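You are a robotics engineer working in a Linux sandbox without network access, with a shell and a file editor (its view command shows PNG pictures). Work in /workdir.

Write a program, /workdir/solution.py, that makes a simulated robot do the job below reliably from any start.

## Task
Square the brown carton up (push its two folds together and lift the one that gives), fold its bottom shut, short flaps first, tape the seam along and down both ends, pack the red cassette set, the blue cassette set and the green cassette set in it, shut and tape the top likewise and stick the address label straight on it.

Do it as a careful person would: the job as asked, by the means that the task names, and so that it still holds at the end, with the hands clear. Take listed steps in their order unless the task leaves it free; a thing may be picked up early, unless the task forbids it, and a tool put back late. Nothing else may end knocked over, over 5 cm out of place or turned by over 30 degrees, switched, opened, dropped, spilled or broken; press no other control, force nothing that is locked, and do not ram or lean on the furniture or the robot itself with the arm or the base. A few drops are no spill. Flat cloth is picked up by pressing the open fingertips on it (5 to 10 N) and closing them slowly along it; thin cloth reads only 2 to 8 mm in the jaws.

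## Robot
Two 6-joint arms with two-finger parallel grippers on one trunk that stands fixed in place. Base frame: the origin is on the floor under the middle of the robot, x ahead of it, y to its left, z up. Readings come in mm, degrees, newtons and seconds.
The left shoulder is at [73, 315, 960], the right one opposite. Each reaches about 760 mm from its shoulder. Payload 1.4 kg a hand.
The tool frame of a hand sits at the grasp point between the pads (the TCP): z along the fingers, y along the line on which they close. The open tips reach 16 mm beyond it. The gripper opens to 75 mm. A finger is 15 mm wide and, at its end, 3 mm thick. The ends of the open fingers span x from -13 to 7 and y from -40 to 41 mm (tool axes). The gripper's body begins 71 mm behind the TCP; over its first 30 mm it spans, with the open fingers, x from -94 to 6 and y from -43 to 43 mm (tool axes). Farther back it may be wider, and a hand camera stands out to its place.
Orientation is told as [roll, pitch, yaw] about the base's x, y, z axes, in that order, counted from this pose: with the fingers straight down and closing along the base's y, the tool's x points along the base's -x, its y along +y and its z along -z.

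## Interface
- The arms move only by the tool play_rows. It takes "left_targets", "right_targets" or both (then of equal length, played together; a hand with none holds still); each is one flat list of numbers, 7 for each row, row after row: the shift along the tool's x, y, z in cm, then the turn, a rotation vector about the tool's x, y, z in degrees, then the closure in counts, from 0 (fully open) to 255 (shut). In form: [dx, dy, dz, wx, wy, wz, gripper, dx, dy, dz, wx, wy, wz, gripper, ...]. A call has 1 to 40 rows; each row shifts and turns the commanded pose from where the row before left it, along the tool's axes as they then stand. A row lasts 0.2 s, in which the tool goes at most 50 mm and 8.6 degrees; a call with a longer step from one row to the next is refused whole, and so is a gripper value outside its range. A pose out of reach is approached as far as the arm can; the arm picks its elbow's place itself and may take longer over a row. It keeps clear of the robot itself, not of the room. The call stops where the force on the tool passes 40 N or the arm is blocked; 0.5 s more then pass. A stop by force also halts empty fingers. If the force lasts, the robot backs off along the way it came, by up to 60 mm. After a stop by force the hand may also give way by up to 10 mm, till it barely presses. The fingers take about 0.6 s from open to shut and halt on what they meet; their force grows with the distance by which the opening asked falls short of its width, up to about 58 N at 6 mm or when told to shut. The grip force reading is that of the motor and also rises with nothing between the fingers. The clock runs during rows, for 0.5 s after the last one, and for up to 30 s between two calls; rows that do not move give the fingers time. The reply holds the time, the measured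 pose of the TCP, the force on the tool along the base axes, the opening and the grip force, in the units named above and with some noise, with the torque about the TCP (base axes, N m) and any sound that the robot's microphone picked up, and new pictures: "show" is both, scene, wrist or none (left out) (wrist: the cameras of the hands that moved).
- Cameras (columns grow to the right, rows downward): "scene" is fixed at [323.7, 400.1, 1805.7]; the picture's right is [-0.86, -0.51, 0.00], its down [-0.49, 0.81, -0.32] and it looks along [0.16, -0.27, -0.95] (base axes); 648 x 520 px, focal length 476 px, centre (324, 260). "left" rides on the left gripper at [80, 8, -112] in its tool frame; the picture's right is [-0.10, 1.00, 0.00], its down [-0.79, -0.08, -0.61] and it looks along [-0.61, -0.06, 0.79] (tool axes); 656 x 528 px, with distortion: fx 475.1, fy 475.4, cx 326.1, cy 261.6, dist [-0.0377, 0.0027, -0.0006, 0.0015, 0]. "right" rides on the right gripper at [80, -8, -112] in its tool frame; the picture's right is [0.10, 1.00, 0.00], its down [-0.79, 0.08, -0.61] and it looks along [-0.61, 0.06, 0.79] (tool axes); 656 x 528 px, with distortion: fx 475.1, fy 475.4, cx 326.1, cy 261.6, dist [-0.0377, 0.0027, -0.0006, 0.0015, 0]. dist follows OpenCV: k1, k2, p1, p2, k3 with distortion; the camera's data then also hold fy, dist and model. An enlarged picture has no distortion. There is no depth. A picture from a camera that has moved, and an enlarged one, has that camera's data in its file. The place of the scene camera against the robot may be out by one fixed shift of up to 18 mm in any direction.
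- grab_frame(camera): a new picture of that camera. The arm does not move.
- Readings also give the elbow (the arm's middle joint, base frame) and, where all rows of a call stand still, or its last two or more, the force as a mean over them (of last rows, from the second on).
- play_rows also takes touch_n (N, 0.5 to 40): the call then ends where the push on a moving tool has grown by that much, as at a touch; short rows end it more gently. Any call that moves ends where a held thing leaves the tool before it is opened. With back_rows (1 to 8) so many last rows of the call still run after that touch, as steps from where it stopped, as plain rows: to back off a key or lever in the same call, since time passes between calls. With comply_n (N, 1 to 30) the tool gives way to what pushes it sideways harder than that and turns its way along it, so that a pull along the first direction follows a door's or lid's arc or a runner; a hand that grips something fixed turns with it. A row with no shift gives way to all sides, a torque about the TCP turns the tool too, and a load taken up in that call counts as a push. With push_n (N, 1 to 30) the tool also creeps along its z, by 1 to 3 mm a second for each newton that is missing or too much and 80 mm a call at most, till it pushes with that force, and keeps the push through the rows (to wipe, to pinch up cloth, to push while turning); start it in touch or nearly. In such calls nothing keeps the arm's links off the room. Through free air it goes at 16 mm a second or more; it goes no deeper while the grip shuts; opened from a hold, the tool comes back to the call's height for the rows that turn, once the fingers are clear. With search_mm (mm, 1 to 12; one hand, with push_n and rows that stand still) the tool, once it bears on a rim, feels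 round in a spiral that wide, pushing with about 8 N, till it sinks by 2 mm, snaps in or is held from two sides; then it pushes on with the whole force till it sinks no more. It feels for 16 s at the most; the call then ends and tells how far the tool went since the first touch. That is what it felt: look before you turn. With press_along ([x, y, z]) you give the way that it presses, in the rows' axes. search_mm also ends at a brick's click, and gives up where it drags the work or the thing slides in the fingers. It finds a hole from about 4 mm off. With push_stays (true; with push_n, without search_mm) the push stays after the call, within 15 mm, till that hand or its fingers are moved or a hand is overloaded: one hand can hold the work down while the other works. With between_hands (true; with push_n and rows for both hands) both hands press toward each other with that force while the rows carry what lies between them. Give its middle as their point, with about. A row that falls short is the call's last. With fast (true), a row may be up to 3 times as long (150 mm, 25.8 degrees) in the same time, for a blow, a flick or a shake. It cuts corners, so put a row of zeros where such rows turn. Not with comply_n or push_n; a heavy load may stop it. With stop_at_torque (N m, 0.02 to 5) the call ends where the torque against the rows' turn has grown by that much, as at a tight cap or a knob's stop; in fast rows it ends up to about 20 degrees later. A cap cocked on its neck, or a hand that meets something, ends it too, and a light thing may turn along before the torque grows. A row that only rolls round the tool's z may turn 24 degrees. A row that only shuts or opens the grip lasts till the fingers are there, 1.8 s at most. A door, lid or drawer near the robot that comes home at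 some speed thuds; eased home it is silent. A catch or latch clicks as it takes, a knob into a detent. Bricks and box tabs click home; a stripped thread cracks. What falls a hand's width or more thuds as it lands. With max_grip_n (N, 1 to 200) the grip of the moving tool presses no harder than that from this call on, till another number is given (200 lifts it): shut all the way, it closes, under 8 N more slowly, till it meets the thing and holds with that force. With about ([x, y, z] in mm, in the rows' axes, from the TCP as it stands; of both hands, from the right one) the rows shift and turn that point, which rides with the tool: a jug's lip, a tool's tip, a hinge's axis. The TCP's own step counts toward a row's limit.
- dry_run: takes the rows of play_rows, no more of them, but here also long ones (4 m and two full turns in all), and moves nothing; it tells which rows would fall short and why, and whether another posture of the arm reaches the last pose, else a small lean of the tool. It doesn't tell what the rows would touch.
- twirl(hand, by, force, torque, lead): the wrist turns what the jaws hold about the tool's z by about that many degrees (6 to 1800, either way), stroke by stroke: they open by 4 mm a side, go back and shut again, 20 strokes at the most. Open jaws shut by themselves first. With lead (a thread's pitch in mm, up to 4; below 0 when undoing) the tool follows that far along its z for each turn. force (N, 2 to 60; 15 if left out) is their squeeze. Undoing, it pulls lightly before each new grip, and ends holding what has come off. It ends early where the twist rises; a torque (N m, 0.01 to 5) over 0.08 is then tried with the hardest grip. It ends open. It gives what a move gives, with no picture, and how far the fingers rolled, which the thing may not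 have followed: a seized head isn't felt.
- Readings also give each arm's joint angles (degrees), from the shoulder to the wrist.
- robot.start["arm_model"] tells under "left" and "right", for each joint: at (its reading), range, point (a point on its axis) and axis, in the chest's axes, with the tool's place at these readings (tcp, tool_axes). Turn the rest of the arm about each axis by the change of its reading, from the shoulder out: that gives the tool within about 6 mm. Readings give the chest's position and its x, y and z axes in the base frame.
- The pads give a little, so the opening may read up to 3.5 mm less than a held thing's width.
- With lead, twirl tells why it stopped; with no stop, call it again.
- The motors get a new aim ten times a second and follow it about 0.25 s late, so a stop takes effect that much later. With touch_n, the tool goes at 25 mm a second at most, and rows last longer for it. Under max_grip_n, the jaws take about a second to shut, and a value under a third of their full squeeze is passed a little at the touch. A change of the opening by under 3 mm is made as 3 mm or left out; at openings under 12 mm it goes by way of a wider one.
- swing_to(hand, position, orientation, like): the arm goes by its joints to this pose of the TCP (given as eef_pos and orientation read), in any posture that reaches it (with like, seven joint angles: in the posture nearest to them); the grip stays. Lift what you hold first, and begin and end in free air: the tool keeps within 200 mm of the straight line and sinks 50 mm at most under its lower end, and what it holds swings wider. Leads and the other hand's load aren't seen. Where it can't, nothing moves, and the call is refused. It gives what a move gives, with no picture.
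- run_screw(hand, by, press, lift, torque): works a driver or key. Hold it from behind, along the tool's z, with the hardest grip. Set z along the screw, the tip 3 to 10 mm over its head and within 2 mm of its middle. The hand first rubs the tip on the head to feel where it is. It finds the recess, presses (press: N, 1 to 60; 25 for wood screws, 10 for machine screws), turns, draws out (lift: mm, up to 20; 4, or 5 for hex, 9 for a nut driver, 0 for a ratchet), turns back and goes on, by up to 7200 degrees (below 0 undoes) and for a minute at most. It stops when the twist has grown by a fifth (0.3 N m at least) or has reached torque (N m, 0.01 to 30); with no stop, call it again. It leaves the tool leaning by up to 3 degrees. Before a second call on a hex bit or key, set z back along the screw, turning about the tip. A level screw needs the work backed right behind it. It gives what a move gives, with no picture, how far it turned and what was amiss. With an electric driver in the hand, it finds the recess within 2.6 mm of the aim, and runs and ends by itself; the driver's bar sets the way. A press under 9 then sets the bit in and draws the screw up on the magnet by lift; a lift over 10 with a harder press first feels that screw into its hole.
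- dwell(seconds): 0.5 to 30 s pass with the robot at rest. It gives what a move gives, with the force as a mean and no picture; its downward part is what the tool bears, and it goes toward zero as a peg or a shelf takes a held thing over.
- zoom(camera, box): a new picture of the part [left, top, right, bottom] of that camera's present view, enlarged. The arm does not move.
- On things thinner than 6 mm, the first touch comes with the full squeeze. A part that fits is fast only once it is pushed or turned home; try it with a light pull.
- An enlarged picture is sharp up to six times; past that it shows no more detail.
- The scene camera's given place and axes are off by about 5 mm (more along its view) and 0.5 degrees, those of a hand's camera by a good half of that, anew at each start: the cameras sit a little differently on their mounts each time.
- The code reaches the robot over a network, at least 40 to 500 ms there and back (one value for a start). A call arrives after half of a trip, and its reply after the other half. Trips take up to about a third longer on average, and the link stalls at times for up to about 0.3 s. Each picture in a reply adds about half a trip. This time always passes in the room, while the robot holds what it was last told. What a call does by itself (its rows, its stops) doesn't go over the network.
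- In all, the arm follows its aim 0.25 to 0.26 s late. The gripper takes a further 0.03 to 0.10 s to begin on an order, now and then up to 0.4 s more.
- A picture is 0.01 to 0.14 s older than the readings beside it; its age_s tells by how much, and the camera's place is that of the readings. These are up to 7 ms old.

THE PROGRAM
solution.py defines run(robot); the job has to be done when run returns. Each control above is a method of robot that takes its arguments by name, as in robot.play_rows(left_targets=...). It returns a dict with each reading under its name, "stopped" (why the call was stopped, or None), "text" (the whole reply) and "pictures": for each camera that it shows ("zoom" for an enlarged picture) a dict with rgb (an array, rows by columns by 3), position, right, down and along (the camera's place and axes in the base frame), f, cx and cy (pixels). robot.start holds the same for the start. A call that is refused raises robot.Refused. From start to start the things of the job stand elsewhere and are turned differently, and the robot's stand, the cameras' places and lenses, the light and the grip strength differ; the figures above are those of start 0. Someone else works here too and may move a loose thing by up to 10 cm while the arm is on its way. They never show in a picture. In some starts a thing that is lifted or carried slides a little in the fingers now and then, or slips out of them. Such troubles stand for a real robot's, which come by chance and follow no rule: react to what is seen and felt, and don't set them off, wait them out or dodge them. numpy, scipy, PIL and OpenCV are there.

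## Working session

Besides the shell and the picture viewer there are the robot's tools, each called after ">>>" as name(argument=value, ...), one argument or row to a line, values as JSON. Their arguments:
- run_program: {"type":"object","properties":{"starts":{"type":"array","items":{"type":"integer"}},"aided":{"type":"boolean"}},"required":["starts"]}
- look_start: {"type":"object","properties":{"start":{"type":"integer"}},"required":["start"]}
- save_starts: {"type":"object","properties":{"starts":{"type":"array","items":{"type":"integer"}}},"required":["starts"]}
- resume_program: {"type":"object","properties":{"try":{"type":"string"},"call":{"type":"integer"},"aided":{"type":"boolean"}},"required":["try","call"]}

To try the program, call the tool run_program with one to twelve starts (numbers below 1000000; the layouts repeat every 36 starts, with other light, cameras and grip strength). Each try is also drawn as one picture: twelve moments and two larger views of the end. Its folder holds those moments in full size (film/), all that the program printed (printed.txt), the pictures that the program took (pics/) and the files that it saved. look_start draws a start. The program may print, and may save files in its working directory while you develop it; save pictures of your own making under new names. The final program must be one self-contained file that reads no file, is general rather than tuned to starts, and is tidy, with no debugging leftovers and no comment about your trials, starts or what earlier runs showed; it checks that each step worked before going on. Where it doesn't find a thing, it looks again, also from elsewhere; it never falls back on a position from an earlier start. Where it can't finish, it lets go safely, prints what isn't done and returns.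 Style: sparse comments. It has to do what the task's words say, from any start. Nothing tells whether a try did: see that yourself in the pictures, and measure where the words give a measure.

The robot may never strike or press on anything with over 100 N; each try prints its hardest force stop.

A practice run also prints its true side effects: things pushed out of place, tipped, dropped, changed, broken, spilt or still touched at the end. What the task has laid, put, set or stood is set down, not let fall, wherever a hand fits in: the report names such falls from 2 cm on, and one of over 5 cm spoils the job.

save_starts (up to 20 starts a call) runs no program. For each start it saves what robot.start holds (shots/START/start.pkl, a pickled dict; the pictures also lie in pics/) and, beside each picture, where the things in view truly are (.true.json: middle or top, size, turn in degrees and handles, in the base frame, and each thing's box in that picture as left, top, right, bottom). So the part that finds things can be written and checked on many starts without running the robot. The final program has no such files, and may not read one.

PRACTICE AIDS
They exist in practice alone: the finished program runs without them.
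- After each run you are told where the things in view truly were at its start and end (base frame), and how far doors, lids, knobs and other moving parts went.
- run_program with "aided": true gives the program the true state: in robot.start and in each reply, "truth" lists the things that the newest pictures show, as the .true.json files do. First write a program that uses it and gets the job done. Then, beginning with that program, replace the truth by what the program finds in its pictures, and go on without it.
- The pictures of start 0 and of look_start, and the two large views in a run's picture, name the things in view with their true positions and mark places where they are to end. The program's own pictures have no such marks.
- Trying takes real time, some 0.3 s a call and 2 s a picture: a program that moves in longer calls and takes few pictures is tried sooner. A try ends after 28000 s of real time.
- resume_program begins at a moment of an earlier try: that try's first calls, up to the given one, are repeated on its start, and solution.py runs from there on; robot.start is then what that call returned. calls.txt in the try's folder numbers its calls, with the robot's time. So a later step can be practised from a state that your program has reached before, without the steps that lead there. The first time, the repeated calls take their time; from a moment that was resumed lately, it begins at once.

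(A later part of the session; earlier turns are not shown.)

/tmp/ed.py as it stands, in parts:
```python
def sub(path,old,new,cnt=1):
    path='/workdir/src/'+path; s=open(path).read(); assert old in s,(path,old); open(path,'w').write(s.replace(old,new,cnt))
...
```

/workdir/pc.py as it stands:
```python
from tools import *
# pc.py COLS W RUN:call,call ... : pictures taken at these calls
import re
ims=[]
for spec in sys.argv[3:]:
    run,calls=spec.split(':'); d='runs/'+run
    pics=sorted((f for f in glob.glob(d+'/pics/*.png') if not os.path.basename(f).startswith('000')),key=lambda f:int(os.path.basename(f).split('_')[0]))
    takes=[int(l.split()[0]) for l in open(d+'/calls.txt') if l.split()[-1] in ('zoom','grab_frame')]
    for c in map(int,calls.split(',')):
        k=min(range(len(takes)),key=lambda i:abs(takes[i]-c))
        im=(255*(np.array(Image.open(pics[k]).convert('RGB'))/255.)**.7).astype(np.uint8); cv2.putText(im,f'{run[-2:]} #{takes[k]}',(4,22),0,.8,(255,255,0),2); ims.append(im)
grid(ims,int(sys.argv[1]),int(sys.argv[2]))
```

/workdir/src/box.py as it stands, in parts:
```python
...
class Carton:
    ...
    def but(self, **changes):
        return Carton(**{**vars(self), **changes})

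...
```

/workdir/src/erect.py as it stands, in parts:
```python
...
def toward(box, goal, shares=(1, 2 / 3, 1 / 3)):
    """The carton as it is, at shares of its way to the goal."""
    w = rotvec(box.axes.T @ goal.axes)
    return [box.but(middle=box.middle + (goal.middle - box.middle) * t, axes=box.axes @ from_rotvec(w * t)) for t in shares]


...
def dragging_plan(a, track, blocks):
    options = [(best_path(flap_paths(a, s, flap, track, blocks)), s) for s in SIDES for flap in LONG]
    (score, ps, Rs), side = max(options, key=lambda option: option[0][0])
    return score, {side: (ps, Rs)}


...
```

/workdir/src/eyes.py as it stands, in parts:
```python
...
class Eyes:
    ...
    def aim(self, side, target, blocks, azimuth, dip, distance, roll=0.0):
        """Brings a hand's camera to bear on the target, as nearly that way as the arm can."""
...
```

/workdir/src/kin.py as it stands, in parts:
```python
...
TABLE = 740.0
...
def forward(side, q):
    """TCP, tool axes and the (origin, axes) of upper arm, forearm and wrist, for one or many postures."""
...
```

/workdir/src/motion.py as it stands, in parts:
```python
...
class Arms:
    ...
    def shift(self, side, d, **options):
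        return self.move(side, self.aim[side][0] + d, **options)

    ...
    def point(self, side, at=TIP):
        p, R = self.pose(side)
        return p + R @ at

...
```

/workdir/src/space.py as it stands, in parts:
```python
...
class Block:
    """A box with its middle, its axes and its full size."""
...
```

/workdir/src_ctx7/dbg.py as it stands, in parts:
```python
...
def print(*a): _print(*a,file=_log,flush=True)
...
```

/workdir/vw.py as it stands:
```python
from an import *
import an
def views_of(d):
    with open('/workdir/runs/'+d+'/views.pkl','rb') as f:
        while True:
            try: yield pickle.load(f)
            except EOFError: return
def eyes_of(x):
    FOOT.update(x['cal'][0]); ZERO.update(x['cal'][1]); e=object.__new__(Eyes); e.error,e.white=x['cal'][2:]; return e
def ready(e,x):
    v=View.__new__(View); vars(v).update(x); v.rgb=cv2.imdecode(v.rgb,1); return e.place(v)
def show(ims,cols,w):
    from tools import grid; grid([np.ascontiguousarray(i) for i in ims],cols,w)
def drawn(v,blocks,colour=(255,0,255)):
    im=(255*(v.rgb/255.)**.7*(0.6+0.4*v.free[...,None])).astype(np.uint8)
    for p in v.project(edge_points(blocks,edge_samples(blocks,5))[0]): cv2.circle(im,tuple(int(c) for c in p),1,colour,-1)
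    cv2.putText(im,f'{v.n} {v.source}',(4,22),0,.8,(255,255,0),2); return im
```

```bash
cd /workdir && sed -n '/>> 3/,$p' runs/085_start136/log.txt | cut -c1-210 | head -50; cat src/erect.py
```

```text
>> 3 open the carton
bring [457.7 229.9 -89.7] [460. 235. -90.] True 1
part 9.0 [ 0.35  0.61 -0.71] [ 0.72  0.   -0.69]
moved? [-0.9 -0.7 -1.8 -0.5] 99.1 2200
STOP 340.8 stopped in row 2 (left hand): the force on the tool passed its limit at 42 N (the readings are from after the stop); the commanded pose is now the measured one
ledge 1.6 5.3 2.3 [  -1.1 -105.3    3.9]
under 2.7 [334.7 -14.8   4.5] [  -2.7 -105.7    2.4]
  #213 lifted (l (-20 0 -16) (0 0 8) 74.5) (r (-4 6 2) (2 -2 -2) 0.0)
  seen [468.7 162.3 751.3] -91.7 6.2 [0. 0. 0. 0.] | W 6.6  ([478.  165.5 752. ]) ((-91.0 0))
bring [470.8 231.9 -91.7] [460. 235. -90.] True 1
push 11.0 ([ 0.19 -0.31 -0.93] [ 0.41 -0.01 -0.91])
moved? [-1.6 -0.1 -0.6  0.6] 96.8 1560
  #248 over (l (3 6 -10) (-3 -1 3) 0.0) (r (-1 6 1) (-2 -4 2) 0.0)
  seen [463.6 203.5 807.1] -94.6 64.9 [0. 0. 0. 0.] | W 64.9  ([473.5 207.5 807. ]) ((-94.0 0))
== checkpoint 3 call 257 t 455.2 cpu 105.4
>> 4 stand it up
stand 7.9 left [367.3 206.4 880.2] [ 0.57 -0.69 -0.44]
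moved? [-0.64  0.02 -0.66  0.78] 95.7 1400
  #264 pinched (l (-6 4 -9) (0 0 0) 2.7) (r (1 -2 0) (0 0 0) 0.0)
  #265 turned (l (-3 -3 4) (0 1 0) 2.7) (r (1 -2 0) (1 0 0) 0.0)
  lift -2.0 (11.9 17.6 13.9 48.0 45.1 15.7 55.1 21.3 24.8)
  lift -0.5 (8.6 14.3 13.2 91.3 78.5 20.8 48.7 14.3 34.6)
  seen [448.5 118.5 859. ] -49.9 42.9 [-1.8  1.9 -6.6  1.8] | W 42.8 Bb:-6 Ft:1 Lt:-1 ([458. 121. 859.]) ((-50.0 90))
== checkpoint 4 call 283 t 517.6 cpu 121.1
>> 5 square it
square 11.0 42.9 140.0 (left) [410. -15. -40.]
moved? [-0.04  0.27 -0.06  0.01] 86.1 720
  #289 pinched (l (-1 -1 4) (0 0 1) 2.7) (r (0 0 -1) (0 0 0) 38.0)
  #290 sheared (l (1 -2 2) (-1 2 2) 2.7) (r (0 0 -1) (0 -1 0) 38.0)
  lift -1.0 (10.3 18.2 3.0)
  lift -1.0 (7.6 12.7 13.6)
  lift 0.9 (13.7 14.1 6.1)
  lift -3.0 (18.4 18.5 18.0)
TROUBLE Trouble('the carton is not to be seen') square see_box search
  lift -0.1 (6.0 10.0 7.0 6.5 18.0 13.4 9.8 10.8 14.9 10.8 12.4 9.3)
  lift -1.5 (6.6 13.6 13.0 14.3 14.1 16.8 17.5 13.6 13.9 12.3 15.6 13.8)
  lift -2.4 (14.2 11.9 10.4 12.3 26.1 20.3 19.3 16.3 17.6 17.9 12.0 12.3)
  lift -0.7 (10.2 6.8 6.5 7.3 15.1 12.5 13.8 9.0 14.8 11.5 15.5 10.3)
TROUBLE Trouble('the carton is not to be seen') look_again see_flaps see_box search
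  lift -2.7 (11.5 7.7 9.9 9.7 16.5 10.3 11.3 11.4 10.5 11.6 14.3 11.6)
  lift -1.5 (18.7 20.7 16.2 18.3 22.6 19.0 19.7 17.8 14.9 16.3 16.9 18.1)
  lift -0.4 (14.3 12.5 10.3 14.4 13.5 17.3 16.5 16.0 15.7 20.1 11.5 13.2)
  lift -3.5 (17.7 24.0 23.1 20.5 18.7 14.0 25.5 22.0 25.9 19.5 20.7 16.6)
TROUBLE Trouble('the carton is not to be seen') look_again see_flaps see_box search
GAVE UP the carton is not to be seen
def approach(ps, Rs, backs=(60, 30, 0)):
    """The poses by which the hand comes in along its fingers to the first pose of each path."""
    return ps[:, :1] - np.outer(backs, (1, 1, 1)) * Rs[:, :1, :, 2], repeated(Rs[:, 0], len(backs))


def best_path(plan):
    return [x[np.argmax(plan[0])] for x in plan]


def standing_plan(a, box, spot, blocks):
    """Score, path and hand for pinching the lying carton's upper bottom flap, turning it up and taking it over spot."""
    flap, t, options = (1, 1), np.linspace(0, 1, 25), []
    pitch, on = np.minimum(90, 144 * t), np.clip(1.5 * t - 0.4, 0, 1)
    middles = box.middle + np.outer(on, spot.middle - box.middle)
    middles[:, 2] = TABLE + 74 * cos(pitch) + 120 * sin(pitch) + np.minimum(25, 100 * t)
    along, lean, roll = np.array(list(itertools.product((-50, -25, 0, 25, 50), range(-50, 51, 10), (90, -90))), float).T
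    for side, bend in itertools.product(SIDES, (25, 35)):
        swing = wrap(bearing(spot.axes[:, 0]) - bearing(box.axes[:, 0]) + 90 + 90 * SIGN[side])
        track = [box.but(middle=m, axes=R) for m, R in zip(middles, rot(Z, swing * on) @ rot(box.axes[:, 0], -pitch) @ box.axes)]
        states = [(box, -bend, 20 - FLAP * sin(bend))] + [(c, angle, 0) for c, angle in zip(track, np.minimum(0, pitch - bend))]
        ps = np.stack([c.on_flap(flap, angle, 44, along, off) for c, angle, off in states], 1)
        Rs = np.array([c.flap_axes(flap, angle) for c, angle, _ in states]) @ (rot(X, 180 + lean) @ rot(Z, roll))[:, None]
        score = np.minimum.reduce([a.score(side, ps[:, 1::3], Rs[:, 1::3], 10, blocks, other=False),
                                   a.score(side, *approach(ps, Rs, (60, 45, 30, 15, 0)), 75, blocks + [box.flap(f) for f in FLAPS if f != flap], other=False) + 3,
                                   a.score(side, *approach(ps[:, ::-1], Rs[:, ::-1], (50, 0)), 40, blocks, other=False) + 3])
        options.append((*best_path((np.minimum(score, 10) - np.abs(along) / 25 - bend / 10 + 2.5, ps, Rs)), side))
    return max(options, key=lambda option: option[0])


def is_lying(box):
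    return box.axes[2, 1] > 0.7


def stand_up(b):
    """Stands the tube on its top flaps."""
    a = b.a
    for _ in range(5):
        if not is_lying(b.box):
            return
        if b.box.shear < 45:
            open_carton(b)
        box, tube = b.box, b.standing.but(shear=b.box.shear - 4)
        score, ps, Rs, side = standing_plan(a, box, b.standing, b.blocks('carton'))
        note('stand', score, side, ps[0], Rs[0][:, 2])
        if score < -3:
            bring_carton(b)
            continue
        a.park(OTHER[side], b.blocks())
        a.closure[side] = 0
        a.travel(side, ps[0] - Rs[0][:, 2] * 70, Rs[0], b.blocks())
        if b.box_moved([side]):
            see_lying(b, box.shear)
            continue
        a.play({side: through([a.aim[side], *zip(ps[:2], Rs)], 15)})
        if a.grip(side, 0, max_grip_n=30) < 1:
            a.grip(side, 75)
            a.play({side: through([a.aim[side], (ps[0], Rs[0]), (ps[0] - Rs[0][:, 2] * 70, Rs[0])], 15)})
            see_lying(b, box.shear)
            continue
        spy(b, 'pinched')
        try:
            a.play({side: through(list(zip(ps, Rs))[1:])})
            spy(b, 'turned')
            a.shift(side, -Z * 6, speed=3)
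            a.feel(side, -Z, 30)
        except Slipped:
            pass
        a.grip(side, 40)
        a.shift(side, -a.aim[side][1][:, 2] * 60)
        b.set_box(tube)
        if not b.see_box((12, 6, 7, 6), [box, lying(*flat_pose(box), 30)]).axes[2, 2] > 0.7:
            see_lying(b, b.box.shear)
    raise Trouble('the carton does not get stood up')


def toward(box, goal, shares=(1, 2 / 3, 1 / 3)):
    """The carton as it is, at shares of its way to the goal."""
    w = rotvec(box.axes.T @ goal.axes)
    return [box.but(middle=box.middle + (goal.middle - box.middle) * t, axes=box.axes @ from_rotvec(w * t)) for t in shares]


def tube_track(box, via, far, goal):
    """The tube's states as it goes to via, is sheared to far and back to square there, and goes on to the goal."""
    leg = lambda c, end: [c.but(middle=p, axes=R) for p, R in glide((c.middle, c.axes), (end.middle, end.axes), 15, 4)]
    track = [box] + leg(box, via)
    if far:
        track += [track[-1].but(shear=angle) for angle in (*np.linspace(box.shear, far, 13)[1:], *[far] * 12, *np.linspace(far, 90, 11))]
    return track + leg(track[-1], goal)


def flap_paths(a, side, flap, track, blocks):
    """Scores and paths for a hand that comes down on a long flap of the standing tube and takes it along the track."""
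    along, lean, roll = np.array(list(itertools.product((-70, -45, -20, 0, 20, 45, 70), range(-70, 71, 10), (90, -90))), float).T
    states = [(track[0], track[0].folds[FLAPS.index(flap)], radius) for radius in (96, 46)] + [(c, 0, 46) for c in track[1:]] + [(track[-1], 0, 96)]
    ps = np.stack([c.on_flap(flap, angle, radius, along) for c, angle, radius in states], 1)
    Rs = np.array([c.flap_axes(flap, angle) for c, angle, _ in states]) @ (rot(X, 180 + lean) @ rot(Z, roll))[:, None]
    checked = np.linspace(2, len(states) - 1, 8).astype(int)
    score = np.minimum(a.score(side, ps[:, :2], Rs[:, :2], 40, blocks + [track[0].flap(f) for f in SHORT], [track[0].flap(flap)], False), 11)
    best = np.argsort(np.abs(along) / 50 - np.minimum(score, inverse(side, ps, Rs)[1].min(1)))[:48]
    score = np.minimum(score[best], a.score(side, ps[best][:, checked], Rs[best][:, checked], 10, blocks, other=False))
    return score - np.abs(along[best]) / 50, ps[best], Rs[best]


def squaring_plan(a, track, blocks):
    return a.pair({s: flap_paths(a, s, flap, track, blocks) for s, flap in zip(SIDES, LONG)}, (36, 36), 24)


def dragging_plan(a, track, blocks):
    options = [(best_path(flap_paths(a, s, flap, track, blocks)), s) for s in SIDES for flap in LONG]
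    (score, ps, Rs), side = max(options, key=lambda option: option[0][0])
    return score, {side: (ps, Rs)}


def standing_place(b):
    """Where the tube is best stood up, so that both hands get at its flaps while it is still slanted."""
    blocks, spot = b.blocks('carton', *ORDER), place_of(b.spot)
    places = sorted(itertools.product(range(410, 491, 20), range(-90, 61, 25), range(-40, -4, 10)),
                    key=lambda p: norm((p - 0.75 * vec(425, -40, -17) - 0.25 * spot) * (1, 0.7, 2)))

    def room(box):
        rim = outline(Block((*box.middle[:2], TABLE + 30), box.axes, box.body().size))
        return min(inside(b.table, box.middle) / 3 - 22, gap(rim, blocks[1:]) - 25)

    place, score = first_good((Carton((x, y, TABLE + 119), yaw, 50) for x, y, yaw in places),
                              (room, lambda box: squaring_plan(b.a, tube_track(box, box, 140, box), blocks)[0]), 7)
    note('standing', score, place_of(place))
    return place


def square(b):
    """Works the standing tube's creases until it stays square, and takes it to the work spot."""
    a, over = b.a, {1: 140.0, -1: 46.0}
    for _ in range(7):
        box, blocks = b.box, b.blocks('carton')
        way = 1 if box.shear < 90 else -1
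        off = abs(box.shear - 90) > 4.5 and box.under.max() < 45
        if not off and at_spot(box, b.spot):
            return
        far, home = over[way] if off else None, b.standing if off else b.spot
        tracks = [tube_track(box, box, far, goal) for goal in toward(box, b.spot, (1, 0.5, 0) if off else (1, 0.7, 0.4))]
        track, score = first_good(tracks + [tube_track(box, home, far, home)], [lambda track: squaring_plan(a, track, blocks)[0]], 3)
        plan = squaring_plan
        if score < 0:
            tracks, plan, off = [tube_track(box, goal, None, goal) for goal in toward(box, home)], dragging_plan, False
            track = first_good(tracks, [lambda track: plan(a, track, blocks)[0]], 3)[0]
        score, plans = plan(a, track, blocks)
        note('square', score, box.shear, over[way], list(plans), place_of(track[-1]))
        a.travel_both({s: parked(s) for s in SIDES} | {s: (ps[0], Rs[0]) for s, (ps, Rs) in plans.items()}, (38, 38), parts(b))
        if b.box_moved(plans):
            b.see_box((12, 6, 3, 4))
            continue
        a.play({s: glide(a.aim[s], (ps[1], Rs[1]), 15) + [(ps[1], Rs[1], 255)] for s, (ps, Rs) in plans.items()}, max_grip_n=30)
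        spy(b, 'pinched')
        a.play({s: list(zip(ps, Rs))[1:-1] for s, (ps, Rs) in plans.items()})
        spy(b, 'sheared')
        a.play({s: [(ps[-2], Rs[-2], counts(36))] + glide(a.aim[s], (ps[-1], Rs[-1]), 15) for s, (ps, Rs) in plans.items()})
        b.set_box(track[-1])
        over[way] += off * np.clip(90 - b.see_box((6, 4, 6, 4)).shear, -10, 10)
    if abs(b.box.shear - 90) > 8:
        raise Trouble('the carton does not stay square')


def at_spot(box, spot):
    return norm((box.middle - spot.middle)[:2]) < 14 and box.axes[:, 0] @ spot.axes[:, 0] > cos(6)
```

```bash
cd /workdir && grep -E 'standing|spot|opening' runs/085_start136/log.txt | head; python3 pc.py 3 420 085_start136:262,281,282,287,294,297; echo; grep -h -A6 '^stand ' runs/08[345]_*/log.txt | grep -E 'seen' | awk '{for(i=1;i<=NF;i++) if($i=="|") print $(i+2)}' | sort -n | tr '\n' ' '; grep -h '^square' runs/08[345]_*/log.txt | grep -v 'left right' | cut -c1-100
```

```text
spot 8 [440. -30. -15.]
standing 4.2 [410. -15. -40.]
opening [460. 235. -90.] 6.6

None 42.8 52.9 58.9 59.9 61.1 61.2 61.5 61.9 61.9 62.2 62.7 62.8 63.2 63.4 63.4 63.7 63.9 64.0 64.1 64.2 64.2 64.3 64.8 64.9 65.3 65.5 65.7 65.8 65.9 66.0 66.0 66.1 67.0 67.3 67.6 square 11.0 42.9 140.0 (left) [410. -15. -40.]
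```

View /tmp/m.png

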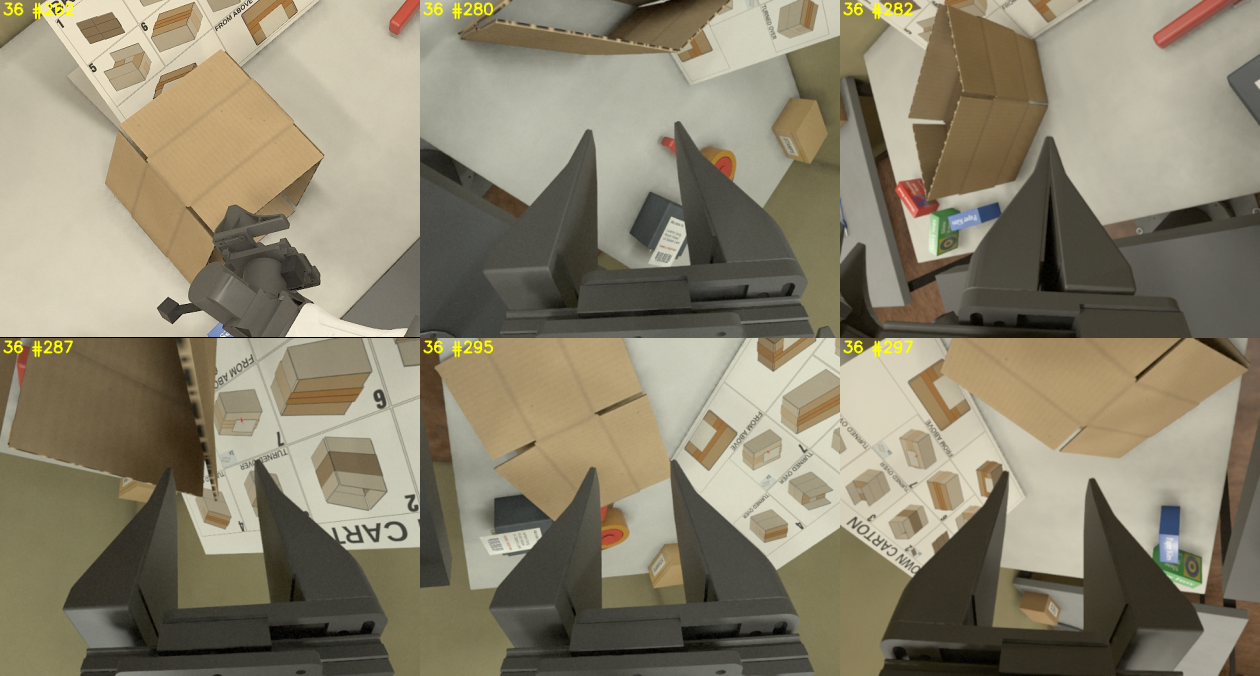

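```bash
cd /workdir && sed -n '263,296p' runs/085_start136/calls.txt | tr '\n' ';'; python3 - <<'EOF'
from vw import *
ims=[]
for x in views_of('085_start136'):
    if 262<=x['n']<=300:
        print(x['n'],x['source'],[(t['centre'],t['yaw'],t['tilt']) for t in x['truth'] if t['name']=='brown carton'], forward('left',x['arms']['left'][0])[0].round(), forward('right',x['arms']['right'][0])[0].round())
        if x['source']=='scene' or x['n']<278: ims.append(drawn(ready(eyes_of(x),x),[Block((0,0,0),0,(9,9,9))]))
show(ims[:8],4,380)
EOF
```

```text
263 470.7 s play_rows;264 474.5 s play_rows;265 481.9 s play_rows;266 483.1 s play_rows;267 484.4 s play_rows;268 486.4 s play_rows;269 487.6 s play_rows;270 490.9 s play_rows;271 494.4 s play_rows;272 495.8 s dwell;273 496.0 s grab_frame;274 497.5 s dwell;275 497.8 s grab_frame;276 498.2 s zoom;277 510.6 s play_rows;278 514.6 s play_rows;279 515.9 s dwell;280 516.2 s grab_frame;281 517.6 s dwell;282 517.9 s grab_frame;283 518.3 s zoom;284 532.6 s play_rows;285 538.4 s play_rows;286 539.7 s dwell;287 540.1 s grab_frame;288 540.5 s zoom;289 545.3 s play_rows;290 548.5 s play_rows;291 550.5 s play_rows;292 552.7 s play_rows;293 556.8 s play_rows;294 558.2 s dwell;295 558.4 s grab_frame;296 559.9 s dwell;262 scene [([476.0, 237.0, 742.0], -94.0, 0)] [335. 259. 914.] [ 280. -482. 1078.]
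273 left [([387.0, 128.0, 859.0], -50.0, 90)] [ 295.  171. 1062.] [ 282. -153. 1073.]
275 right [([387.0, 128.0, 859.0], -50.0, 90)] [ 295.  171. 1062.] [ 282. -153. 1073.]
276 scene [([387.0, 128.0, 859.0], -50.0, 90)] [ 295.  171. 1062.] [ 282. -153. 1073.]
280 left [([387.0, 128.0, 859.0], -50.0, 90)] [ 287.  131. 1157.] [ 285. -190. 1183.]
282 right [([387.0, 128.0, 859.0], -50.0, 90)] [ 287.  131. 1157.] [ 285. -190. 1183.]
283 scene [([387.0, 128.0, 859.0], -50.0, 90)] [ 287.  131. 1157.] [ 285. -190. 1183.]
287 left [([387.0, 128.0, 859.0], -50.0, 90)] [ 539.  119. 1006.] [ 279. -483. 1082.]
288 scene [([387.0, 128.0, 859.0], -50.0, 90)] [ 539.  119. 1006.] [ 279. -483. 1082.]
295 left [([328.0, -22.0, 742.0], -52.0, 0)] [ 309.  128. 1088.] [ 298. -157. 1082.]
297 right [([328.0, -22.0, 742.0], -52.0, 0)] [ 309.  128. 1088.] [ 298. -157. 1082.]
298 scene [([328.0, -22.0, 742.0], -52.0, 0)] [ 309.  128. 1088.] [ 298. -157. 1082.]
```

View /tmp/m.png

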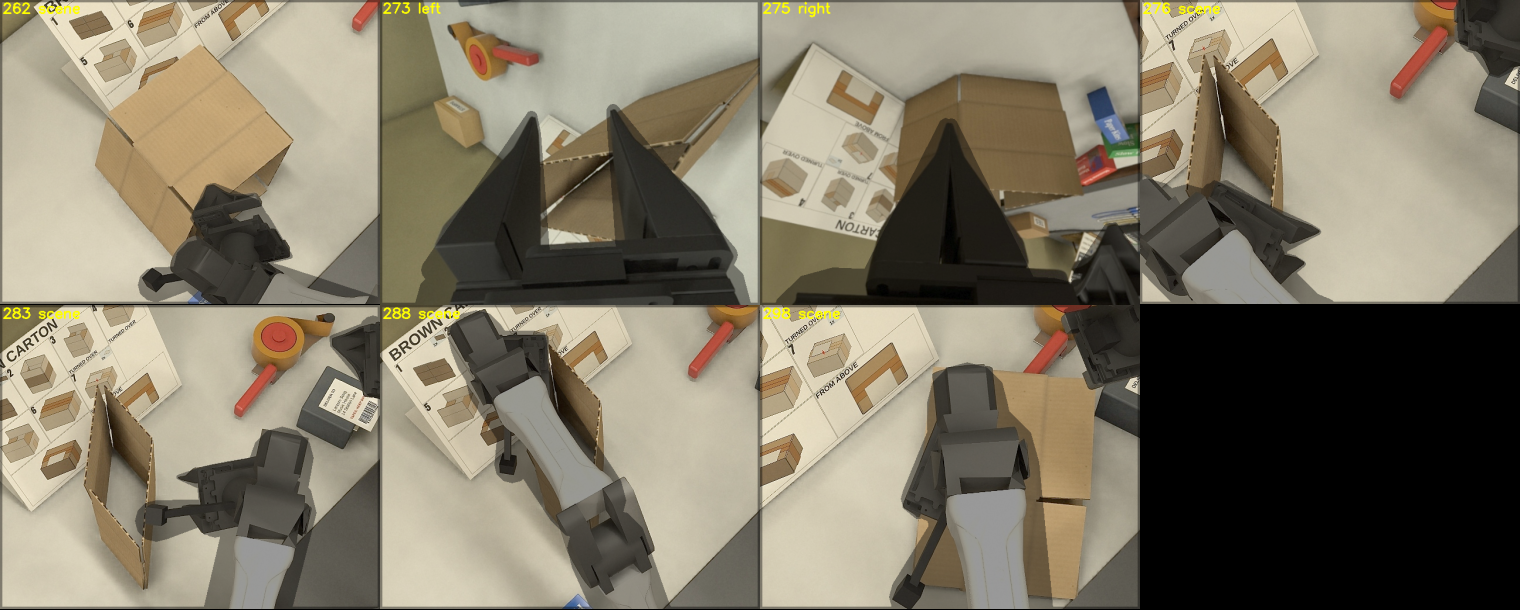

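```bash
cd /workdir && python3 - <<'EOF'
from ed import *
sub('erect.py','''        a.shift(side, -a.aim[side][1][:, 2] * 60)
''','''        a.shift(side, -a.aim[side][1][:, 2] * 60)
        a.shift(side, Z * np.clip(TABLE + 268 - a.point(side)[2], 0, 45))
''')
sub('erect.py','''def dragging_plan(a, track, blocks):
''','''def carrying_by_flap(a, track, blocks):
    """One hand lifts the tube by a long flap and takes it along the track."""
    track = track[:1] + [box.but(middle=box.middle + Z * 22) for box in track] + track[-1:]
''')
sub('erect.py','toward(box, home)], dragging_plan, False','toward(box, home)], carrying_by_flap, False')
EOF
cat src/shut.py; sed -n '/>> 10/,$p' runs/085_start138/log.txt | grep -v 'out of reach' | cut -c1-230 | head -48;  sed -n '/>> 10/,/>> 11/p' runs/085_start142/log.txt | cut -c1-230 | head -16
```

```text
CREASE = 160.0, 390.0
FAR, NEAR, FIRST, SECOND = FLAPS
FAR_FINGER = vec(0, -39, 16)


def poke(box, flap, angles, radius, along):
    """Where a fingertip bears on a flap at these angles, and the force that it takes."""
    angles = np.asarray(angles, float)
    push = -box.flap_axes(flap, angles)[..., 0] * (CREASE[flap[0]] / radius * np.clip(angles / 15, 0, 1))[:, None]
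    return box.on_flap(flap, angles, radius, along, 4), push


def tip_path(side, tips, forces, Rs, at=TIP):
    return [braced(side, t - R @ at, R, f, at) for t, f, R in zip(tips, forces, np.broadcast_to(Rs, (len(tips), 3, 3)))]


def tip_plan(a, side, tips, Rs, blocks, touched, width=0, at=TIP, other=False):
    Rs = repeated(Rs, len(tips)) if Rs.ndim == 3 else Rs
    ps = tips - Rs @ at
    return a.score(side, ps, Rs, width, blocks, touched, other), ps, Rs


def carton_parts(box):
    return [box.body(False)] + [box.flap(f) for f in FLAPS]


def parts(b):
    """The things on the table, with the carton as its body and its four flaps."""
    return b.blocks('carton') + carton_parts(b.box)


def pinch(b, side, p, R):
    b.a.closure[side] = counts(36)
    b.a.reach(side, p - R[:, 2] * 60, R, parts(b))
    b.a.move(side, p, R, speed=15)
    b.a.grip(side, 0, max_grip_n=30)


def unpinch(a, side, p, R):
    a.move(side, p, R, speed=8)
    a.grip(side, 22)
    a.shift(side, -R[:, 2] * 60, speed=15)


def bearing_down(side, ps, Rs):
    return [braced(side, p, R, -Z * 2, np.zeros(3)) for p, R in zip(ps, Rs)]


def straddle_plan(a, box, blocks):
    """The open left hand leads the near short flap down; the open right hand follows on the far one and spans both."""
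    length, across = box.axes.T[:2]
    lead = vec(-12, 0, 8, 15, 22, 30, 38, 45, 52, 60, 70, 80, 90, 100, 100, 100, 100)
    trail = vec(-12, 0, 9, 18, 27, 35, 42, 47, 51, 55, 58, 60, 62, 65, 76, 87, 97)
    ways = {'left': (*poke(box, NEAR, lead, np.interp(lead, (0, 60), (58, 42)), 0), frame(length * sin(54) - Z * cos(54), across), TIP),
            'right': (*poke(box, FAR, trail, 62.5, -25), rot(length, np.interp(trail, (0, 97), (35, 17))) @ frame(-Z, -length), FAR_FINGER)}
    around = blocks + [box.flap(f) for f in LONG]
    score = min(tip_plan(a, s, tips, np.broadcast_to(Rs, (1, len(tips), 3, 3)), around, [], 75, at)[0][0] for s, (tips, _, Rs, at) in ways.items())
    return score, {s: tip_path(s, *way) for s, way in ways.items()}


def first_plan(a, box, blocks):
    """The best way for the left hand to pinch the first long flap and fold it: score, positions, axes and the flap's angles."""
    box = box.but(folds=(95, 95, *box.folds[2:]))
    along, radius, lean, last = np.array(list(itertools.product((75, 82, 88), (42, 50, 56), (65, 72, 80), (76, 70))), float).T[..., None]
    angles = min(box.folds[2], 40) + (last - min(box.folds[2], 40)) * np.linspace(0, 1, 13)
    ps, Rs = box.on_flap(FIRST, angles, radius, along), box.flap_axes(FIRST, angles) @ rot(X, 180 - lean) @ rot(Z, -90)
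    near = [box.body(False)] + [box.flap(f) for f in FLAPS if f != FIRST]
    score = np.minimum(a.score('left', ps[:, ::3], Rs[:, ::3], 6, blocks, near, False), a.score('left', *approach(ps, Rs), 36, blocks + near, other=False))
    return best_path((np.minimum(score, 7) - (76 - last[:, 0]) / 3, ps, Rs, angles))


def fold_short(b):
    """Pushes both short flaps flat; the right hand stays on them."""
    a, box = b.a, b.box
    length = box.axes[:, 0]
    score, paths = straddle_plan(a, box, b.blocks('carton'))
    note('straddle', score, paths['left'][0][1].T @ box.axes)
    a.travel_both({s: (path[0][0] - path[0][1][:, 2] * 50, path[0][1]) for s, path in paths.items()}, (75, 75), parts(b))
    if b.box_moved():
        return False
    a.play({s: glide(a.aim[s], path[0], 15) for s, path in paths.items()})
    a.work(paths)
    for _ in range(4):
        off = (a.point('right') - box.middle) @ length + 1
        note('right', (a.point('right') - box.middle) @ box.axes, 'left', (a.point('left') - box.middle) @ box.axes)
        if abs(off) < 2:
            break
        a.shift('right', -length * off, speed=4)
    spy(b, 'straddled')
    a.shift('left', Z * 15 - length * 15, speed=8)
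    a.shift('left', Z * 10 - length * 50)
    b.set_box(box.but(folds=(97, 97, *box.folds[2:])))
    return True


def fold_long(b, straddled):
    """The left hand folds one long flap over the short ones and holds it while the right hand folds the other."""
    a, box, blocks = b.a, b.box, b.blocks('carton')
    across = box.axes[:, 1]
    score, ps, Rs, bends = first_plan(a, box, blocks)
    note('first', score, (ps[0] - box.middle) @ box.axes, Rs[0].T @ box.axes)
    pinch(b, 'left', ps[0], Rs[0])
    path, (low, high) = bearing_down('left', ps, Rs), np.searchsorted(bends, (42, 66))
    a.play({'left': path[:low + 2]})
    if straddled:
        a.shift('right', Z * 25 - across * 3, speed=8)
        a.shift('right', Z * 64 - across * 27)
    a.work({'left': path[low + 2:] + path[-1:] * 35 + path[high:][::-1]})
    spy(b, 'first')
    b.set_box(box.but(folds=(90, 90, bends[high], box.folds[3])))
    angles = vec(-18, -8, 0, 7, 15, 22, 27, 32, 36, 41, 46, 52, 60, 69, 78, 86) + min(0, box.folds[3]) * np.linspace(1, 0, 16)
    tips, forces = poke(box, SECOND, angles, 60, -62)
    leans = hands(bearing(across) + vec(0, 15, 30), (30, 42), (0,))
    score, _, axes = best_path(tip_plan(a, 'right', tips, leans, blocks, [box.flap(SECOND, angles), box.body(False)]))
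    note('second', score, axes[0].T @ box.axes)
    pushing = tip_path('right', tips, forces, axes)
    a.closure['right'] = 255
    a.travel('right', *pushing[0], parts(b))
    yielding_at = np.interp(angles, (31, 51), (high, low)).round().astype(int)
    holding_back = [braced('left', ps[i], Rs[i], -Z * 2 - f * (0.85, 0.85, 0), np.zeros(3)) for i, f in zip(yielding_at, forces)]
    a.work({'right': pushing + pushing[-1:] * 15, 'left': holding_back})
    spy(b, 'second')
    a.play({'right': list(zip(tips - axes @ TIP, axes))[:3:-1], 'left': holding_back[:-4:-1] + path[low:low + 1]})
    unpinch(a, 'left', ps[max(low - 1, 0)], Rs[max(low - 1, 0)])
    a.shift('right', Z * 40 - across * 20)


def see_flaps(b):
    b.see_box((10, 5, 1 + 3 * (b.box.under.max() < 45), 12), [b.box.but(folds=f) for f in ((85, 85, 39, 44), (85, 85, 30, 0), (55, 55, 10, 10))])


def shut(b):
    """Folds the upper end's flaps in, the short ones first, till the long ones stay leaning over them."""
    for _ in range(6):
        if b.box.folds[2:].min() > 28:
            return
        trapped = b.box.folds[2:].max() > 25
        if not trapped:
            square(b)
        elif first_plan(b.a, b.box, b.blocks('carton'))[0] < 0:
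            bring_box(b, b.spot)
        if trapped or fold_short(b):
            fold_long(b, not trapped)
            b.set_box(b.box.but(folds=(85, 85, 39, 44)))
        see_flaps(b)
    raise Trouble('the flaps do not stay folded')
>> 10 fold the top shut
spot 1.1 [455. -30. -40.]
square 11.0 92.6 46.0 (left right) [455. -30. -40.]
moved? [ 0.2  1.1 -1.4  0. ] 81.2 1170
  #518 pinched (l (2 0 2) (0 0 3) 2.8) (r (-1 -1 0) (1 1 2) 2.8)
  #519 sheared (l (2 -2 4) (-2 3 -2) 2.8) (r (-4 -1 0) (2 1 1) 2.8)
  lift 0.3 (95.8)
  seen [456.1 -27.8 790. ] -39.0 92.2 [ 0.6 -1.5  0.3 -1.1] | W 87.7 Bb:90 Lb:90 Lt:-1 ([468.5 -24.5 790. ]) ((-39.0 90))
straddle 8.1 [[-0.59  0.   -0.81] [ 0.    1.    0.  ] [ 0.81  0.   -0.59]]
moved? [ 0.9 -0.2 -1.2  0.1] 91.7 1440
right [  5.4 -25.9  41.3] left [-58.6  -1.1  41.5]
right [  1.4 -25.7  39.8] left [-58.6  -1.1  41.6]
right [ -0.9 -25.7  39.7] left [-58.6  -1.1  41.6]
  #538 straddled (l (-9 11 -14) (1 -1 4) 74.8) (r (-8 2 -1) (3 1 2) 75.0)
first -4.0 [-77.7  71.8  90. ] [[-0.42  0.   -0.91] [ 0.    1.    0.  ] [ 0.91  0.   -0.42]]
  #547 first (l (0 2 -7) (-3 5 9) 3.5) (r (-3 -1 1) (0 0 -1) 74.8)
second 15.0 [[-0.   -0.87 -0.5 ] [-1.   -0.    0.  ] [ 0.    0.5  -0.87]]
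STOP 984.5 stopped in row 8 (right hand): the force on the tool passed its limit at 48 N (the readings are from after the stop); the commanded pose is now the measured one
TROUBLE Blocked('a hand is held up at its work') shut_top shut fold_long work
resync right [ 0.4  0.4 -3.9  3.4  2.  -0. ]
  lift 3.0 (86.2 82.3 91.4)
  seen [455.9 -25.2 790. ] -33.9 91.5 [76.6 90.8 36.1  1.9] | W 87.8 Bb:90 Fb:90 Lb:90 Bt:1 Ft:35 Lt:88 Rt:82 ([470.  -21.5 790. ]) ((-34.0 90))
spot 1.1 [455. -30. -40.]
best 3
carry 13.7 [455.9 -25.2 790. ] [455.  -30.  789.2] ([ 0.02 -0.52 -0.85] [ 0.76  0.47 -0.44])
resync left [-0.5 -0.7  1.6 -1.2  0.1  0.5]
moved? [ 2.1  0.3 -3.3 -0.2] 89.5 1530
span [-1.4 74.4 18.8] [  1.5 -72.2  28.6]
  #577 squeezed (l (-14 -13 13) (5 6 0) 48.3) (r (3 10 13) (-4 -5 -1) 0.0)
span 147.0 146.2
  #578 half (l (-16 -13 11) (2 7 0) 48.3) (r (2 10 15) (-4 -7 1) 0.0)
span 147.0 146.4
  #579 carried (l (-16 -12 9) (5 6 1) 48.3) (r (3 10 15) (-4 -7 3) 0.0)
  lift 1.1 (93.5)
  seen [453.9 -28.  789.2] -37.8 91.7 [75.6 90.2 35.4  1.3] | W 87.8 Bb:90 Lb:90 Bt:1 Ft:35 Lt:88 Rt:82 ([467.5 -25.  790. ]) ((-37.0 90))
first -5.3 [-77.   47.6  82.2] [[-0.42  0.53 -0.74] [ 0.    0.81  0.58] [ 0.91  0.24 -0.34]]
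REACH , approached as far as the arm can: row 9 (row 9: joint 4 at its end (1 is at the shoulder); short by 3.0 mm and 3.0 degrees) right_eef_pos: [356.0, -168.2, 102
  #593 first (l (-1 2 -7) (2 -1 0) 3.0) (r (0 0 0) (0 1 0) 0.0)
second 15.0 [[-0.   -0.87 -0.5 ] [-1.   -0.    0.  ] [ 0.    0.5  -0.87]]
  #595 second (l (-7 -24 -5) (6 9 0) 3.0) (r (13 17 -5) (-8 -16 19) 0.0)
resync left [ 2.6 -1.8  2.5 -1.7  3.3  1.8]
  lift -0.4 (84.3 84.3 93.7)
  seen [460.1 -17.7 789.2] -36.0 91.5 [77.4 87.3 36.6  6.7] | W 87.8 Bb:90 Fb:90 Lb:90 Bt:6 Ft:38 Lt:88 Rt:83 ([473.5 -13.5 790. ]) ((-36.0 90))
first -4.6 [-76.9  46.9  81.7] [[-0.42  0.54 -0.73] [ 0.    0.8   0.6 ] [ 0.91  0.25 -0.34]]
  #614 first (l (0 3 -6) (0 0 0) 3.0) (r (0 0 0) (0 0 -1) 0.0)
second 15.0 [[-0.   -0.87 -0.5 ] [-1.    0.    0.  ] [ 0.    0.5  -0.87]]
  #616 second (l (-5 -23 -4) (7 9 0) 3.0) (r (13 17 -6) (-7 -16 20) 0.0)
  lift -1.4 (84.6 84.6 96.4)
>> 10 fold the top shut
spot 6.6 [500.  30. -25.]
square 10.3 90.4 46.0 (left right) [500.  30. -25.]
moved? [ 0.4  0.2 -1.5 -0.2] 88.0 1170
  #582 pinched (l (1 1 -3) (-1 1 0) 2.8) (r (1 -1 0) (-2 -3 2) 2.8)
  #583 sheared (l (2 -2 -3) (-4 3 -4) 2.8) (r (-1 -2 1) (1 0 0) 2.8)
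  lift -0.9 (91.2)
  seen [498.7  35.6 790. ] -23.8 89.6 [-1.5 -1.4 -0.  -2. ] | W 89.5 Bb:90 Fb:90 Rb:90 ([502.  26. 790.]) ((155.0 90))
straddle 7.7 [[-0.59  0.   -0.81] [ 0.    1.    0.  ] [ 0.81  0.   -0.59]]
moved? [ 1.8  0.1 -1.4 -0. ] 90.8 1420
right [  5.9 -24.   41.3] left [-60.   -0.8  45.3]
right [  5.  -23.4  39. ] left [-61.   -0.7  44.2]
right [  3.2 -23.5  39.2] left [-61.3  -0.7  43.8]
right [ -2.7 -22.8  38.9] left [-62.   -0.6  43.3]
  #603 straddled (l (-9 6 -16) (0 -1 3) 74.8) (r (-16 3 -1) (4 0 3) 74.5)
first 2.2 [-87.5  72.   90. ] [[-0.42 -0.   -0.91] [ 0.    1.   -0.  ] [ 0.91 -0.   -0.42]]
```

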